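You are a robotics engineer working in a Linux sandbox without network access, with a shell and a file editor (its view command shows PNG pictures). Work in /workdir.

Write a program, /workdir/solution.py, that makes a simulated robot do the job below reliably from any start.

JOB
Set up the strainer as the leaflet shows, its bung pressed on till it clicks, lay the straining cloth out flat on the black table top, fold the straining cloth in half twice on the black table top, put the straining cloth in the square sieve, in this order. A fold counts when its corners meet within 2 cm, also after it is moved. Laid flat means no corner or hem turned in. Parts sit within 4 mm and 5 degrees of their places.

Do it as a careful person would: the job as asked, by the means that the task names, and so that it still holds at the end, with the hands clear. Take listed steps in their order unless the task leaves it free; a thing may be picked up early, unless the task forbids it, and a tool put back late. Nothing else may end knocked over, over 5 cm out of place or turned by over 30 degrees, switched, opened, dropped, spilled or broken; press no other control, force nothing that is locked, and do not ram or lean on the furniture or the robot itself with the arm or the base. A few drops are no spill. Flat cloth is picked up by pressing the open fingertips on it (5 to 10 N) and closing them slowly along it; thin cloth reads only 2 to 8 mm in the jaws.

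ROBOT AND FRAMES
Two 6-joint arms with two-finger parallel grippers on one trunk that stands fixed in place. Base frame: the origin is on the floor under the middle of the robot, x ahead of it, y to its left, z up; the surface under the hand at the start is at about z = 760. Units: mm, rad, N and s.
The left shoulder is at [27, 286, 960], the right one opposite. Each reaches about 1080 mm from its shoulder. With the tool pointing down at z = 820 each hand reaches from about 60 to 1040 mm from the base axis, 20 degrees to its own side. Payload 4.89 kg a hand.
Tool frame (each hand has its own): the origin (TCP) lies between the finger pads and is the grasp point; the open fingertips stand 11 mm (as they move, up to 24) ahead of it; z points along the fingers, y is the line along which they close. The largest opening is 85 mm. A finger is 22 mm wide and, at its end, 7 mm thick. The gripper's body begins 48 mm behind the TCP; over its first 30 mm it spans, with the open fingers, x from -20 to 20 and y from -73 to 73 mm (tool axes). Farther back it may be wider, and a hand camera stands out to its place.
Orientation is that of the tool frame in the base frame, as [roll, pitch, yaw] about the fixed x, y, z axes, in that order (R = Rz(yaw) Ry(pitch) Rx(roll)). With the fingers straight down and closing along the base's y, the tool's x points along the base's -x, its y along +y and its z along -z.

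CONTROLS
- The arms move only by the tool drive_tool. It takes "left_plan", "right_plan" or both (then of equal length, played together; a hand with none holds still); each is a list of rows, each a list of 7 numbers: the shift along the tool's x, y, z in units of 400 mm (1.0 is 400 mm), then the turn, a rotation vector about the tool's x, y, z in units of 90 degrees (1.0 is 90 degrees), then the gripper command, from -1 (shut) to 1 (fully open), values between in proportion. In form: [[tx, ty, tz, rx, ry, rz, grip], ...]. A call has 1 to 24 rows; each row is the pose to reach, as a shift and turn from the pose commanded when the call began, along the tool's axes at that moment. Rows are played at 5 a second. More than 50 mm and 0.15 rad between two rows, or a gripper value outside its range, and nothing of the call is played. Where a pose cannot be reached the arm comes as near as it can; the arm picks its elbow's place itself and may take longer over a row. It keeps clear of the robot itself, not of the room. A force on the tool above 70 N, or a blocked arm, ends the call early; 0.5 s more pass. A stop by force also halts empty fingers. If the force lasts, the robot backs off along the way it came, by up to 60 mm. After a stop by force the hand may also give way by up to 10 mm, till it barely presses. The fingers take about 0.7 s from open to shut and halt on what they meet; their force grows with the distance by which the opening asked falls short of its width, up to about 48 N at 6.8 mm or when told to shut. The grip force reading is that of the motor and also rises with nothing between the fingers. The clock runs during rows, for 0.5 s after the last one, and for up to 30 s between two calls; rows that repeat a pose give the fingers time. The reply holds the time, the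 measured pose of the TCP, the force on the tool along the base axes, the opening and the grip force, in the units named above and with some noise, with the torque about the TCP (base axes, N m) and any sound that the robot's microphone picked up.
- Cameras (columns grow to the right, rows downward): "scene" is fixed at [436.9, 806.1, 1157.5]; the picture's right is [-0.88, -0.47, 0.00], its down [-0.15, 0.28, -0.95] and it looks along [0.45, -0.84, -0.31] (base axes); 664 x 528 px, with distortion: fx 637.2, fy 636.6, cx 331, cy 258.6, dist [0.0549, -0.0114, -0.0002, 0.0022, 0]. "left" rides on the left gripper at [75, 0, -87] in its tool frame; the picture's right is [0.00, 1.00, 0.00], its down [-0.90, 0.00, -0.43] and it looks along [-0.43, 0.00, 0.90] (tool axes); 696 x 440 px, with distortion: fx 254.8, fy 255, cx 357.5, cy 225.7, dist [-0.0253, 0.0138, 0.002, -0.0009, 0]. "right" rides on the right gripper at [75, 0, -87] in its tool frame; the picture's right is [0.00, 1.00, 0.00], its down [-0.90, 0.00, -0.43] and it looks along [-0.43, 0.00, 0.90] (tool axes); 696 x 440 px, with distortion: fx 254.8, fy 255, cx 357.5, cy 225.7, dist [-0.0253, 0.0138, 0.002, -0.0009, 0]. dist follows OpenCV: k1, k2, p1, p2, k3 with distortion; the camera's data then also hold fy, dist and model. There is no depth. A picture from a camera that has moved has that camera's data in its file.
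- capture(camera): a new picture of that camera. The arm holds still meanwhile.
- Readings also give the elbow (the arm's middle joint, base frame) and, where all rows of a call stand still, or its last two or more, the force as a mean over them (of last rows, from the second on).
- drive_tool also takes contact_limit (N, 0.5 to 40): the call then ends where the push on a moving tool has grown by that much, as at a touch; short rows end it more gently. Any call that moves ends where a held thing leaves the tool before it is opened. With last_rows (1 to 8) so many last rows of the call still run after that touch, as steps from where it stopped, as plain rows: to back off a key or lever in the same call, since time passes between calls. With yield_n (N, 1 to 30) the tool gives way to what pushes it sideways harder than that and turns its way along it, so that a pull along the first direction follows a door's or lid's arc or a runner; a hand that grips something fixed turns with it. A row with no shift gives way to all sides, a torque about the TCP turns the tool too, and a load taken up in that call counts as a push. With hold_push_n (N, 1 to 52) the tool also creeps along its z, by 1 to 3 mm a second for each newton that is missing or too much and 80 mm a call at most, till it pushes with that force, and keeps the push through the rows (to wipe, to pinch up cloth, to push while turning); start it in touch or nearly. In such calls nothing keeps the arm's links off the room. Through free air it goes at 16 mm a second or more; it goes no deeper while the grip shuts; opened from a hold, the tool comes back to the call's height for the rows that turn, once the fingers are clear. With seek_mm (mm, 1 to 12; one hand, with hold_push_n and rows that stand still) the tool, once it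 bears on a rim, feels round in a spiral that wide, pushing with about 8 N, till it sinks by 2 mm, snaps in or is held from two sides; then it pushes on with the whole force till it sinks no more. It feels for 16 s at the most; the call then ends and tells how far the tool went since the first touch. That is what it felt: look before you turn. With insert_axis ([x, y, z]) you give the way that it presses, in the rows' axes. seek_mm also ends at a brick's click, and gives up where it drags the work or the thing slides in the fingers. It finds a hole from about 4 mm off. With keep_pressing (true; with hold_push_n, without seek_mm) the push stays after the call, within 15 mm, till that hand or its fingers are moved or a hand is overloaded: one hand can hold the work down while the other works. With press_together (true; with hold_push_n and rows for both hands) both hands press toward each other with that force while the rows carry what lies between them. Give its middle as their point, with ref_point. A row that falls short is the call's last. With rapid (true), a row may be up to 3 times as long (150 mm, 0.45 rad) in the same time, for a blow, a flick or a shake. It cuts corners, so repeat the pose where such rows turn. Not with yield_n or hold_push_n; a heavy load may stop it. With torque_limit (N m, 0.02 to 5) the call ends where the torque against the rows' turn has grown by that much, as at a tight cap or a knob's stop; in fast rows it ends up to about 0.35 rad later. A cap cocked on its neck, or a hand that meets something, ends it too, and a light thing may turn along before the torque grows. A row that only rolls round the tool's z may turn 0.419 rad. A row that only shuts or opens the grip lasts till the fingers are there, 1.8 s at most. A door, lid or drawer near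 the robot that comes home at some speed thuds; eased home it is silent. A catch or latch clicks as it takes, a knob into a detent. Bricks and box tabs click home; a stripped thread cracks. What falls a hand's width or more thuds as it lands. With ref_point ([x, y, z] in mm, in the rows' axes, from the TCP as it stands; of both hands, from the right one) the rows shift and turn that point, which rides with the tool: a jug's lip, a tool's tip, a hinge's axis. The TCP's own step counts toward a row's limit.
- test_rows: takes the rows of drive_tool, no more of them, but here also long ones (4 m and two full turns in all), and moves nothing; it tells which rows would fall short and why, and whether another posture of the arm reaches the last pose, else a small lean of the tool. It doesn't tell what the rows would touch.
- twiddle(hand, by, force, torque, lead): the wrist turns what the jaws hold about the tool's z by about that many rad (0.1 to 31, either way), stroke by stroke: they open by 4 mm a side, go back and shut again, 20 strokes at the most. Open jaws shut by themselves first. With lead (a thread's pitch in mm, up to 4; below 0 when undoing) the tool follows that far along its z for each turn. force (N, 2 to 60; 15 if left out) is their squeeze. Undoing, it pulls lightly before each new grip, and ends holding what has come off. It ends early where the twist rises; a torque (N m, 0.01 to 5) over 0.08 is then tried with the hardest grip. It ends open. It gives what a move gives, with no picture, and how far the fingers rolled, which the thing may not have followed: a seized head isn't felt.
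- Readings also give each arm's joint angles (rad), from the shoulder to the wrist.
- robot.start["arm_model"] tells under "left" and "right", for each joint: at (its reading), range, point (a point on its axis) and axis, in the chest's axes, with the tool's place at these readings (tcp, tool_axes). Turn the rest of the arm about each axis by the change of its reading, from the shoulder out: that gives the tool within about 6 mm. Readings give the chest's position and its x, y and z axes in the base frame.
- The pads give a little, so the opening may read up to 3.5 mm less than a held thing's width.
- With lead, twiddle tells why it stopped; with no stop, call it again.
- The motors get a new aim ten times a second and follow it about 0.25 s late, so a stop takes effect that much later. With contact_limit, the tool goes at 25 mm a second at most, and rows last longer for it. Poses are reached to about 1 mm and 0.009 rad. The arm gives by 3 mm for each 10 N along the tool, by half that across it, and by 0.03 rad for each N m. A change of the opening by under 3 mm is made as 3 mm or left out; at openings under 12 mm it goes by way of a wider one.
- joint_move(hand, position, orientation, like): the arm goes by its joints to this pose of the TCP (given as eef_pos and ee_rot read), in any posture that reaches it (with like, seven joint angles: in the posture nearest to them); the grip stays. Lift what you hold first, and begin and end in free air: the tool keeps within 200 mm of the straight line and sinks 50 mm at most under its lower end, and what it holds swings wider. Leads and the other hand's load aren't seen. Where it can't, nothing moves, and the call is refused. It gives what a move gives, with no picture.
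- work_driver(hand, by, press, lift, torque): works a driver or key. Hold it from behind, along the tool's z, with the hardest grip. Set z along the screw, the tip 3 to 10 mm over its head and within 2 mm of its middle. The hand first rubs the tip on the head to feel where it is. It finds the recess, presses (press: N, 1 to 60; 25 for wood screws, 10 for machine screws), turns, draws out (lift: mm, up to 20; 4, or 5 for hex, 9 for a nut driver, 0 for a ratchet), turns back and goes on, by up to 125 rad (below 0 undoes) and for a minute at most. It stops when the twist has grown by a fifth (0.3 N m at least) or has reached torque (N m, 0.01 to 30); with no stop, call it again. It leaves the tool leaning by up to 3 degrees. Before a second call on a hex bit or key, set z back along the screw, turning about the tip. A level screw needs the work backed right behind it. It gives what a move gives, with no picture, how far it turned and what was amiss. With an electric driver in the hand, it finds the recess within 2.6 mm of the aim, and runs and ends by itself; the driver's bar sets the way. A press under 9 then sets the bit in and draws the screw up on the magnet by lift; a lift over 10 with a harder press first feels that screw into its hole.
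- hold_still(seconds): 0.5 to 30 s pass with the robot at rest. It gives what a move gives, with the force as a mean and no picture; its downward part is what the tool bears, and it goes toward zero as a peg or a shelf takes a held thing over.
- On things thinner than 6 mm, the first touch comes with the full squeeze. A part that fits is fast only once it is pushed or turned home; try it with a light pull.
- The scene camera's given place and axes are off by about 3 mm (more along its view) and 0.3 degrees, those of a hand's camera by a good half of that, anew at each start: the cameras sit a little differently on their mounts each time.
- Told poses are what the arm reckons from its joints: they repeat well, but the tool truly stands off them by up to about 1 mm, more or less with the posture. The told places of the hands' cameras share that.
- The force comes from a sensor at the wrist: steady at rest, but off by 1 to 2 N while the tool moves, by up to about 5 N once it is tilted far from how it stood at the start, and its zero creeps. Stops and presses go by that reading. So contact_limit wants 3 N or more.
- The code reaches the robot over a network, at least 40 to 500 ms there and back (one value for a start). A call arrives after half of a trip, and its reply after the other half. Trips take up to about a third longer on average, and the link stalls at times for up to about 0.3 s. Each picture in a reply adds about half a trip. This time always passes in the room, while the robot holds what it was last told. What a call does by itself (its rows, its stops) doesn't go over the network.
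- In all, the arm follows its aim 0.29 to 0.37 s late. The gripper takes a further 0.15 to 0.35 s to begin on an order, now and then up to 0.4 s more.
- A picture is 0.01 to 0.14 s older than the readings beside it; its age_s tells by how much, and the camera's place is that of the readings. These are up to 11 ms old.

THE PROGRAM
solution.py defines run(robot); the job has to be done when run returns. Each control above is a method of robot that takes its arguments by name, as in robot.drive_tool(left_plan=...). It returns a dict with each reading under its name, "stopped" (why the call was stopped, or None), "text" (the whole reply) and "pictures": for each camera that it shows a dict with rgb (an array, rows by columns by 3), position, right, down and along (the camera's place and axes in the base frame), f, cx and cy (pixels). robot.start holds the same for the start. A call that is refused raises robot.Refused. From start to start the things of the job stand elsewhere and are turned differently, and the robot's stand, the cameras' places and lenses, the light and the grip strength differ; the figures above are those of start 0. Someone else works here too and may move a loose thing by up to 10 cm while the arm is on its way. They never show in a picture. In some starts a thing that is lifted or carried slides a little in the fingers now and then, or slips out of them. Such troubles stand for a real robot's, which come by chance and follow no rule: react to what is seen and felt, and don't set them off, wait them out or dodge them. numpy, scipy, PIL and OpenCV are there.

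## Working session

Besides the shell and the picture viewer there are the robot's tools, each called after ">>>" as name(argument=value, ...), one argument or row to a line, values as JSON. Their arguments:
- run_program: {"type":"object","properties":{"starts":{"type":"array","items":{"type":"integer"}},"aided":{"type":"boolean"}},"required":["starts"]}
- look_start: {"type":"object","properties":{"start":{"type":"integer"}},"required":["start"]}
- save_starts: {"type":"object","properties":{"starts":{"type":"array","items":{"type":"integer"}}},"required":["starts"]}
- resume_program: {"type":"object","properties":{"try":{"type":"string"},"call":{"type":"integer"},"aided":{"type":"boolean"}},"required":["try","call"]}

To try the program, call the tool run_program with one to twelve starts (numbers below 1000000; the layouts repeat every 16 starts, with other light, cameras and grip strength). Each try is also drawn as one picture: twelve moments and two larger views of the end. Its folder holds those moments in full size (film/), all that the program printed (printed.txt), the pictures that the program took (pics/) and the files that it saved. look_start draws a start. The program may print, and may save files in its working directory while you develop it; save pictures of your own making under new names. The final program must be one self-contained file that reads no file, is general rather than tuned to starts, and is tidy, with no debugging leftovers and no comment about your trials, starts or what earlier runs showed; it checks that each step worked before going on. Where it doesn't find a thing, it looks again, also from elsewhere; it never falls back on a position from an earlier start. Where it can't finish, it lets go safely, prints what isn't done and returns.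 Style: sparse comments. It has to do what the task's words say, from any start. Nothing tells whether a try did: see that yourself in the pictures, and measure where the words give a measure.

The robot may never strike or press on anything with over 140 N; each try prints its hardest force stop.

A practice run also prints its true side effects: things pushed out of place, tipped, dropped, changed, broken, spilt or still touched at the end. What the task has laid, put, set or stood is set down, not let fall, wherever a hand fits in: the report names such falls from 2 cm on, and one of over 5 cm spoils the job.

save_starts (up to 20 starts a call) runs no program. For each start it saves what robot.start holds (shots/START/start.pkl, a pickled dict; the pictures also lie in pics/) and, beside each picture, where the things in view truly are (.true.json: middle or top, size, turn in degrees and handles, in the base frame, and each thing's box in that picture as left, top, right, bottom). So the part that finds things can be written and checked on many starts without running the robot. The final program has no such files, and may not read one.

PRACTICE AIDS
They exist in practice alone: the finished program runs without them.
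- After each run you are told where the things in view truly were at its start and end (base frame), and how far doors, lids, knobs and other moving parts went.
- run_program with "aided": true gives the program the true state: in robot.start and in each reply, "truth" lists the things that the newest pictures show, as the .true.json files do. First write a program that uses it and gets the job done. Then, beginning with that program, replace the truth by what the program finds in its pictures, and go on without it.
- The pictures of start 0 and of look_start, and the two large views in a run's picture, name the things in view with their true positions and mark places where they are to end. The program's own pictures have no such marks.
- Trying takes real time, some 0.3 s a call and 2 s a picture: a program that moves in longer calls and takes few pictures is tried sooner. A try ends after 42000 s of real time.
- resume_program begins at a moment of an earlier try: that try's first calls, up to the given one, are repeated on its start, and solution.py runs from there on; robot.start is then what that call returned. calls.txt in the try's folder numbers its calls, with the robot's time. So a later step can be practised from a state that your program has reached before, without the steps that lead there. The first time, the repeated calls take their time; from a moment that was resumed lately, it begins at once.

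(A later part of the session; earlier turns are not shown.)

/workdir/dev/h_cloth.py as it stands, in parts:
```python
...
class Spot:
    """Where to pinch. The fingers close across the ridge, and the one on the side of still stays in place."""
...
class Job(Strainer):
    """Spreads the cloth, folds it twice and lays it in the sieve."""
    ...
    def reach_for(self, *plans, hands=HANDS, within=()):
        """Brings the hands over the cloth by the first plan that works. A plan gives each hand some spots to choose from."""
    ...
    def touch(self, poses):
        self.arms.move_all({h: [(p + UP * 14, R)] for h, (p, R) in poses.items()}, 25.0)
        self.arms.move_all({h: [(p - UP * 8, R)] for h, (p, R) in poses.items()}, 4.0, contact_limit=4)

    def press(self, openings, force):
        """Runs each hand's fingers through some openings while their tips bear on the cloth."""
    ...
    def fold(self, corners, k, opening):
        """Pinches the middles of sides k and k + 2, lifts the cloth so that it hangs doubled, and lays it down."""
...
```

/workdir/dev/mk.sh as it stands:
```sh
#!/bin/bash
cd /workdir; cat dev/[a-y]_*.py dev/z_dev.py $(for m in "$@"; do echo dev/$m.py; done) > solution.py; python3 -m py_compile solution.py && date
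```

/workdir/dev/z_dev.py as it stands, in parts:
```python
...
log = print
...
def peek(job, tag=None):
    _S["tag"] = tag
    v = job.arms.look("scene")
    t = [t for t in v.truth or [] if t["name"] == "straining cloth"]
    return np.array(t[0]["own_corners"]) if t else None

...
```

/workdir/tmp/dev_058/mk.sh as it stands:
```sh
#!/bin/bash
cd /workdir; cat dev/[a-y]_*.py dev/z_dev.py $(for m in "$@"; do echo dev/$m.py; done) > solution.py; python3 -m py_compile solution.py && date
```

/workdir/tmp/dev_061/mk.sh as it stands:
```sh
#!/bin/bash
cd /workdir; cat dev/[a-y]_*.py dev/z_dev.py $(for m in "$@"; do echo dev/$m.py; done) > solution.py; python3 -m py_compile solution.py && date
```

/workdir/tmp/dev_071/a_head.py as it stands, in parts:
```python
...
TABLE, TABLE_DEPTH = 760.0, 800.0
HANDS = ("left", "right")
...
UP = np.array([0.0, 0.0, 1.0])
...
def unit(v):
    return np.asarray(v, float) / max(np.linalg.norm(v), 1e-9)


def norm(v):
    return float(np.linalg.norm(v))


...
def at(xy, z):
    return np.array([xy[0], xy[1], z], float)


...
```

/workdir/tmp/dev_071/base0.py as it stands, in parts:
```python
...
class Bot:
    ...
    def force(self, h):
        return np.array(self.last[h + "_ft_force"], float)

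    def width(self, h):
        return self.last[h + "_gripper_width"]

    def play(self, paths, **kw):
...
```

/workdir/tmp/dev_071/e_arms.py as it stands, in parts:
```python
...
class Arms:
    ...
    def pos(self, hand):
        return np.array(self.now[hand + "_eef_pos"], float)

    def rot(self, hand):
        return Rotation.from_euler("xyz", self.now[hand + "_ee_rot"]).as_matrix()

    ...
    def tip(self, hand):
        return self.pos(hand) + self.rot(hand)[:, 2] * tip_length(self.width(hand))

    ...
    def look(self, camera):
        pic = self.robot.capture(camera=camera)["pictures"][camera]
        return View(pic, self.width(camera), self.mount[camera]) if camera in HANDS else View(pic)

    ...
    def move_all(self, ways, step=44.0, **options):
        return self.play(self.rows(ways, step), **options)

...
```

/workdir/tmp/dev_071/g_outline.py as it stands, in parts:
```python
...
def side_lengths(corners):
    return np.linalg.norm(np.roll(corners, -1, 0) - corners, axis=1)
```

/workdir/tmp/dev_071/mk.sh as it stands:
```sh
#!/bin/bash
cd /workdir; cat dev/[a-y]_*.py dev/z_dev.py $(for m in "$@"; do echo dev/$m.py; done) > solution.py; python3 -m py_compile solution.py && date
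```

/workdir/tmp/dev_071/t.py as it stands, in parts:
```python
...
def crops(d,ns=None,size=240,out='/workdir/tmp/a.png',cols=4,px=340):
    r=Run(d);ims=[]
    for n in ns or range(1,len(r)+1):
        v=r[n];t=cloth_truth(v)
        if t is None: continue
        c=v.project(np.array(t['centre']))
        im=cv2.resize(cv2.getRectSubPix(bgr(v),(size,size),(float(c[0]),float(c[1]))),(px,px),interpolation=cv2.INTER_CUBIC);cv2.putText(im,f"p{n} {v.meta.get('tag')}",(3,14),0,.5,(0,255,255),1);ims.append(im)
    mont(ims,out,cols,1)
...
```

```bash
cd /workdir; grep "RESULT\|Error" runs/075_start44/log.txt | cut -c1-200; dev/py <<'E'
crops('075_start44',range(3,12),cols=5,px=320,size=170)
E
```

```text
[6 793s p2] RESULT [('right', array([-0.3 ,  0.  , -0.96])), ('left', array([ 0.15, -0.  , -0.99]))]
[9 796s p3] RESULT touch [(64.1, -0.6, 3.7), (64.1, 2.0, 5.6)] [261. -52. -53. 261.] [313.   8. 314.   1.]
[11 799s p4] RESULT 56 [(56.9, 6.9, 2.5), (55.9, 6.2, 4.9)] [257. -48. -49. 257.] [305.   9. 306.   1.]
[13 802s p5] RESULT 48 [(48.7, 8.2, 2.6), (48.5, 5.6, 5.1)] [254. -44. -45. 255.] [298.   7. 300.   1.]
[15 805s p6] RESULT 40 [(40.3, 4.9, 2.5), (40.1, 6.9, 4.5)] [251. -40. -41. 251.] [291.   7. 292.   1.]
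[17 813s p7] RESULT 32 [(30.0, 4.2, 2.5), (32.4, 5.6, 5.1)] [247. -36. -37. 247.] [283.   7. 284.   1.]
[19 818s p8] RESULT 20 [(20.4, 7.3, 2.3), (19.9, 5.2, 4.8)] [244. -30. -30. 241.] [274.   7. 271.   3.]
[21 822s p9] RESULT 0 [(2.4, 9.1, 2.3), (2.9, 7.0, 4.7)] [242. -23. -21. 233.] [265.   8. 254.  10.]
[23 823s p10] RESULT up10 [(2.4, -1.1, 9.5), (2.9, 0.0, 11.7)] [241. -22. -20. 231.] [263.   8. 251.  11.]
[25 825s p11] RESULT up60 [(2.4, -0.9, 69.8), (2.9, 1.3, 72.0)] [202.  14.  15. 191.] [188.   7. 176.  12.]
```

View /workdir/tmp/a.png

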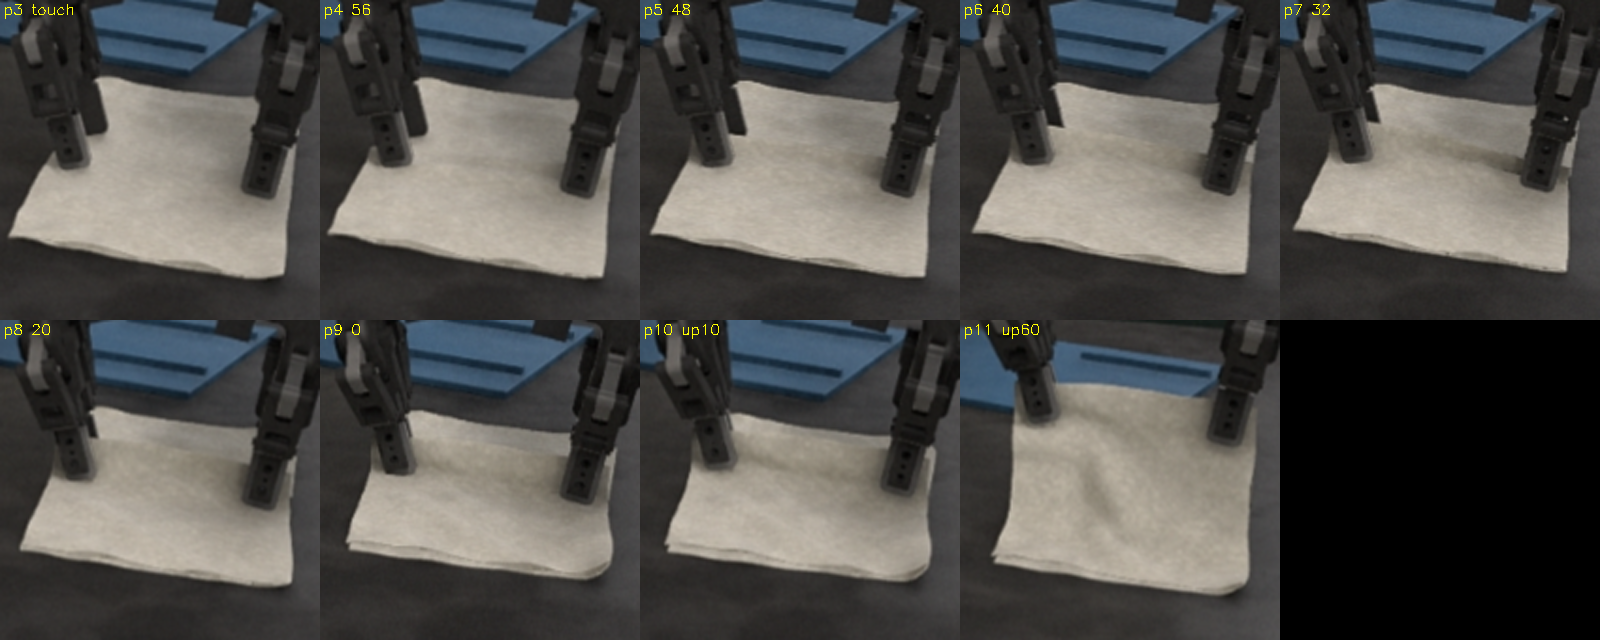

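```bash
cd /workdir; cat > dev/x.py <<'E'

RUN = int(re.search(r"(\d+)_start", os.getcwd()).group(1))
OPEN, STOP, LIFT = {76: (64, 30, 7), 77: (64, 36, 4), 78: (56, 28, 5)}[RUN]
def state(job, tag):
    K = peek(job, str(tag)); a = job.arms
    log("RESULT", tag, [(round(a.width(h), 1), round(a.force(h)[2], 1), round(a.tip(h)[2] - TABLE, 1)) for h in HANDS], K[:, 1], np.linalg.norm(K - np.roll(K, -1, 0), axis=1).round())

def _pinch(job, poses, layers):
    arms = job.arms
    job.touch(poses)
    job.press({h: np.r_[[OPEN] * 3, np.arange(OPEN - 4, STOP + 1, -4), STOP, STOP] for h in poses}, 6); state(job, "arch")
    arms.play({h: [(arms.pos(h) + UP * LIFT, arms.rot(h), 0.0)] * 4 for h in poses}); state(job, "shut")
Job.pinch = _pinch

def EXP(job):
    o, c, b = look(job)
    s = side_lengths(c); job.folds = 1
    job.fold(c, int(s[1] + s[3] > s[0] + s[2]), OPEN)
    K = peek(job); log("RESULT gap", np.linalg.norm(K[:, None] - K, axis=2).max(), K.tolist())
    look(job)
E
dev/mk.sh stdata m18 x
```

```text
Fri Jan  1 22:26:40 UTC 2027
```

>>> resume_program(
  try="068_start44",
  call=358,
  aided=true,
)

```text
start 44: the program ran to its end; ended at 835 s after 25 calls; force stops 0; side effects: none; picture: runs/076_start44/film.png
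truly, at the start (base frame, mm): straining pan middle [727.0, 451.0, 790.0], turned 103.0 degrees; support bar middle [528.0, -228.0, 781.0], turned -103.0 degrees; support bar middle [572.0, -239.0, 781.0], turned -103.0 degrees; support bar middle [617.0, -250.0, 781.0], turned -103.0 degrees; square sieve middle [807.0, -313.0, 786.0], turned 33.0 degrees; drain bung middle [527.0, 192.0, 772.0], turned -175.0 degrees; straining cloth middle [718.0, 46.0, 780.0], its own corners [[692.0, 30.0, 761.0], [756.0, -39.0, 761.0], [773.0, 38.0, 816.0], [611.0, 144.0, 761.0]], 23% lying open; black table top top [725.0, 100.0, 760.0], turned 0.0 degrees; square sieve top [807.0, -313.0, 772.0], turned 33.0 degrees; sieve board middle [691.0, -268.0, 768.0], turned -103.0 degrees
truly, at the end (base frame, mm): straining pan middle [727.0, 451.0, 790.0], turned 103.0 degrees; support bar middle [660.0, 437.0, 803.0], turned -77.0 degrees; support bar middle [728.0, 451.0, 803.0], turned -77.0 degrees; support bar middle [796.0, 467.0, 803.0], turned -78.0 degrees; square sieve middle [728.0, 451.0, 827.0], turned 12.0 degrees; straining cloth middle [508.0, 51.0, 764.0], its own corners [[586.0, -24.0, 761.0], [589.0, -17.0, 762.0], [555.0, -36.0, 767.0], [572.0, -28.0, 761.0]], 27% lying open; black table top top [725.0, 100.0, 760.0], turned 0.0 degrees; square sieve top [728.0, 451.0, 813.0], turned 102.0 degrees
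```

```bash
cd /workdir; grep "RESULT\|Error\|quad\|span" runs/076_start44/log.txt | cut -c1-200; dev/py <<'E'
crops('076_start44',range(3,9),cols=6,px=270,size=170)
E
```

```text
[3 784s p2] quad [[446.0, -51.0], [608.0, -52.0], [605.0, 265.0], [447.0, 266.0]] [162. 317. 158. 318.] [8. 4. 3. 2.] 6.1 0.516 0.0
[10 806s p3] RESULT arch [(29.5, 4.5, 2.3), (29.5, 5.6, 5.0)] [245. -35. -35. 245.] [280.   7. 280.   1.]
[12 809s p4] RESULT shut [(2.4, -1.1, 5.7), (2.9, 1.1, 8.3)] [242. -30. -18. 228.] [272.  18. 246.  16.]
[14 817s p4] span 111.4848643025367
[22 830s p6] RESULT gap 39.26830783214372 [[586.0, -24.0, 761.0], [589.0, -17.0, 762.0], [555.0, -36.0, 767.0], [572.0, -28.0, 761.0]]
[25 834s p8] quad [[415.0, -16.0], [587.0, -28.0], [598.0, 119.0], [434.0, 139.0]] [172. 147. 165. 157.] [5. 4. 1. 2.] 11.5 0.271 0.0
```

View /workdir/tmp/a.png

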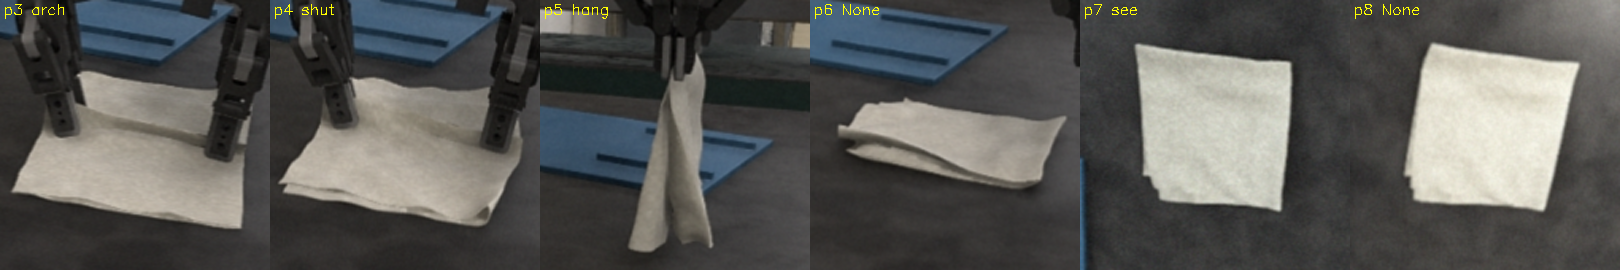

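```bash
cd /workdir; cat > dev/x.py <<'E'

RUN = int(re.search(r"(\d+)_start", os.getcwd()).group(1))
def state(job, tag):
    K = peek(job, str(tag)); a = job.arms
    log("RESULT", tag, [(round(a.width(h), 1), round(a.now[h + "_grasp_force"], 1), round(a.force(h)[2], 1), round(a.tip(h)[2] - TABLE, 1)) for h in HANDS], K[:, 1], np.linalg.norm(K - np.roll(K, -1, 0), axis=1).round())

def EXP(job):
    arms = job.arms
    o, c, b = look(job)
    s = side_lengths(c); k = int(s[1] + s[3] > s[0] + s[2])
    a, b = ((c[i] + c[(i + 1) % 4]) / 2 for i in (k, k + 2))
    d = at(unit(b - a), 0); opening = 62
    poses = job.reach_for([[Spot(at(q, TABLE) + e * 22, e, opening, e)] for q, e in ((a, d), (b, -d))])
    job.touch(poses)
    for steps in ([62, 62, 62, 58, 54, 50, 46, 42, 38, 34, 30, 26, 22, 18, 14, 14], [14, 9, 9], [9, 5, 5]):
        job.press({h: np.array(steps) for h in poses}, 7); state(job, steps[-1])
    for z in (10, 50):
        arms.move_all({h: [(arms.pos(h) + UP * z,)] for h in poses}, 15.0); state(job, f"up{z}")
    arms.play({h: [(arms.pos(h), arms.rot(h), 0.0)] * 3 for h in poses}); state(job, "shut")
E
dev/mk.sh stdata m18 x
```

```text
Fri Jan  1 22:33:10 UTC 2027
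```

>>> resume_program(
  try="068_start44",
  call=358,
  aided=true,
)

```text
start 44: the program ran to its end; ended at 825 s after 20 calls; force stops 0; side effects: st cloth is still touched; picture: runs/077_start44/film.png
truly, at the start (base frame, mm): straining pan middle [727.0, 451.0, 790.0], turned 103.0 degrees; support bar middle [528.0, -228.0, 781.0], turned -103.0 degrees; support bar middle [572.0, -239.0, 781.0], turned -103.0 degrees; support bar middle [617.0, -250.0, 781.0], turned -103.0 degrees; square sieve middle [807.0, -313.0, 786.0], turned 33.0 degrees; drain bung middle [527.0, 192.0, 772.0], turned -175.0 degrees; straining cloth middle [718.0, 46.0, 780.0], its own corners [[692.0, 30.0, 761.0], [756.0, -39.0, 761.0], [773.0, 38.0, 816.0], [611.0, 144.0, 761.0]], 23% lying open; black table top top [725.0, 100.0, 760.0], turned 0.0 degrees; square sieve top [807.0, -313.0, 772.0], turned 33.0 degrees; sieve board middle [691.0, -268.0, 768.0], turned -103.0 degrees
truly, at the end (base frame, mm): straining pan middle [727.0, 451.0, 790.0], turned 103.0 degrees; support bar middle [660.0, 437.0, 803.0], turned -77.0 degrees; support bar middle [728.0, 451.0, 803.0], turned -77.0 degrees; support bar middle [796.0, 467.0, 803.0], turned -78.0 degrees; square sieve middle [728.0, 451.0, 827.0], turned 12.0 degrees; straining cloth middle [532.0, 106.0, 786.0], its own corners [[607.0, 201.0, 761.0], [601.0, 8.0, 761.0], [604.0, 6.0, 767.0], [607.0, 201.0, 762.0]], 32% lying open; black table top top [725.0, 100.0, 760.0], turned 0.0 degrees; square sieve top [728.0, 451.0, 813.0], turned 102.0 degrees; sieve board middle [691.0, -268.0, 768.0], turned -103.0 degrees; strainer leaflet middle [1027.0, 112.0, 893.0], turned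 -89.0 degrees
```

```bash
cd /workdir; grep "RESULT\|Error\|>>" runs/077_start44/log.txt | cut -c1-200; dev/py <<'E'
crops('077_start44',range(3,9),cols=6,px=270,size=170)
E
```

```text
[10 809s p3] RESULT 14 [(13.9, 0.5, 9.2, 2.2), (13.9, 0.9, 7.7, 5.3)] [237. -28. -29. 236.] [265.   8. 265.   2.]
[12 812s p4] RESULT 9 [(8.9, 0.8, 4.1, 2.3), (9.6, 5.1, 7.5, 5.5)] [234. -23. -24. 233.] [257.   8. 257.   2.]
[14 814s p5] RESULT 5 [(3.6, 7.1, 6.4, 2.3), (7.2, 12.5, 7.2, 6.6)] [234. -23. -23. 234.] [257.   8. 257.   1.]
[16 815s p6] RESULT up10 [(3.6, 7.2, -1.1, 8.5), (4.8, 0.3, 0.8, 12.8)] [231. -17. -19. 230.] [248.   7. 249.   2.]
[18 818s p7] RESULT up50 [(3.6, 7.1, -1.1, 58.8), (4.8, 0.5, 0.5, 63.3)] [201.   8.   6. 201.] [193.   7. 195.   1.]
[20 824s p8] RESULT shut [(3.6, 7.1, -1.0, 58.9), (2.9, 46.5, 0.6, 63.2)] [201.   8.   6. 201.] [193.   7. 195.   1.]
```

View /workdir/tmp/a.png

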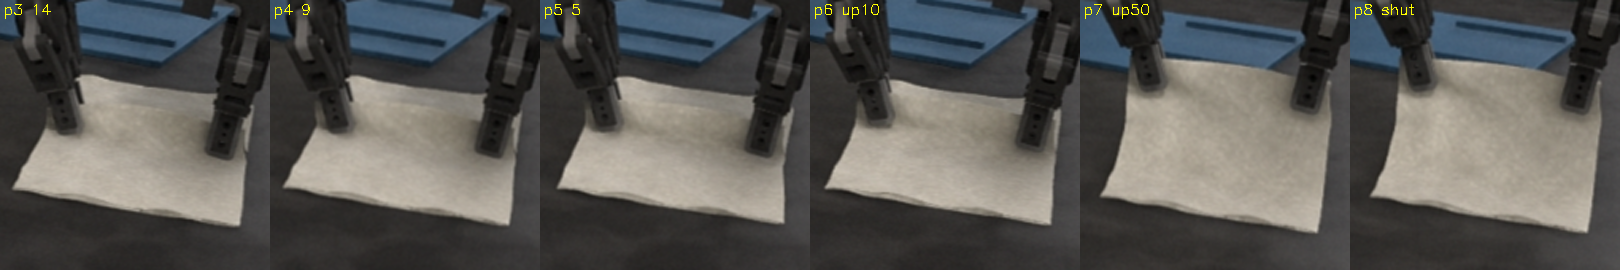

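```bash
cd /workdir && ls dev && wc -l dev/*.py && cat dev/mk.sh
```

```text
a_head.py
b_view.py
base0.py
c_parts.py
cam0.py
chain.py
d_table.py
e_arms.py
exp1.py
f_strainer.py
final.py
free.py
g_outline.py
h_cloth.py
hang.py
lg
lg2
m1.py
m10.py
m11.py
m12.py
m13.py
m14.py
m15.py
m16.py
m17.py
m18.py
m2.py
m3.py
m4.py
m5.py
m6.py
m7.py
m8.py
m9.py
mk.sh
mont.py
old_exp0.py
py
show
st.py
stdata.py
t.py
v1.py
v2.py
v3.py
x.py
y_run.py
z_dev.py
    99 dev/a_head.py
   193 dev/b_view.py
    81 dev/base0.py
   283 dev/c_parts.py
    36 dev/cam0.py
    32 dev/chain.py
   119 dev/d_table.py
   237 dev/e_arms.py
   154 dev/exp1.py
   727 dev/f_strainer.py
     5 dev/final.py
    21 dev/free.py
   119 dev/g_outline.py
   620 dev/h_cloth.py
    28 dev/hang.py
     4 dev/m1.py
    16 dev/m10.py
    39 dev/m11.py
    16 dev/m12.py
    36 dev/m13.py
     8 dev/m14.py
    29 dev/m15.py
    24 dev/m16.py
    27 dev/m17.py
    14 dev/m18.py
    13 dev/m2.py
    24 dev/m3.py
    45 dev/m4.py
    39 dev/m5.py
    18 dev/m6.py
    22 dev/m7.py
     2 dev/m8.py
     8 dev/m9.py
    15 dev/mont.py
    53 dev/old_exp0.py
    26 dev/st.py
    12 dev/stdata.py
   134 dev/t.py
     3 dev/v1.py
     1 dev/v2.py
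     1 dev/v3.py
    19 dev/x.py
    15 dev/y_run.py
    80 dev/z_dev.py
  3497 total
#!/bin/bash
cd /workdir; cat dev/[a-y]_*.py dev/z_dev.py $(for m in "$@"; do echo dev/$m.py; done) > solution.py; python3 -m py_compile solution.py && date
```

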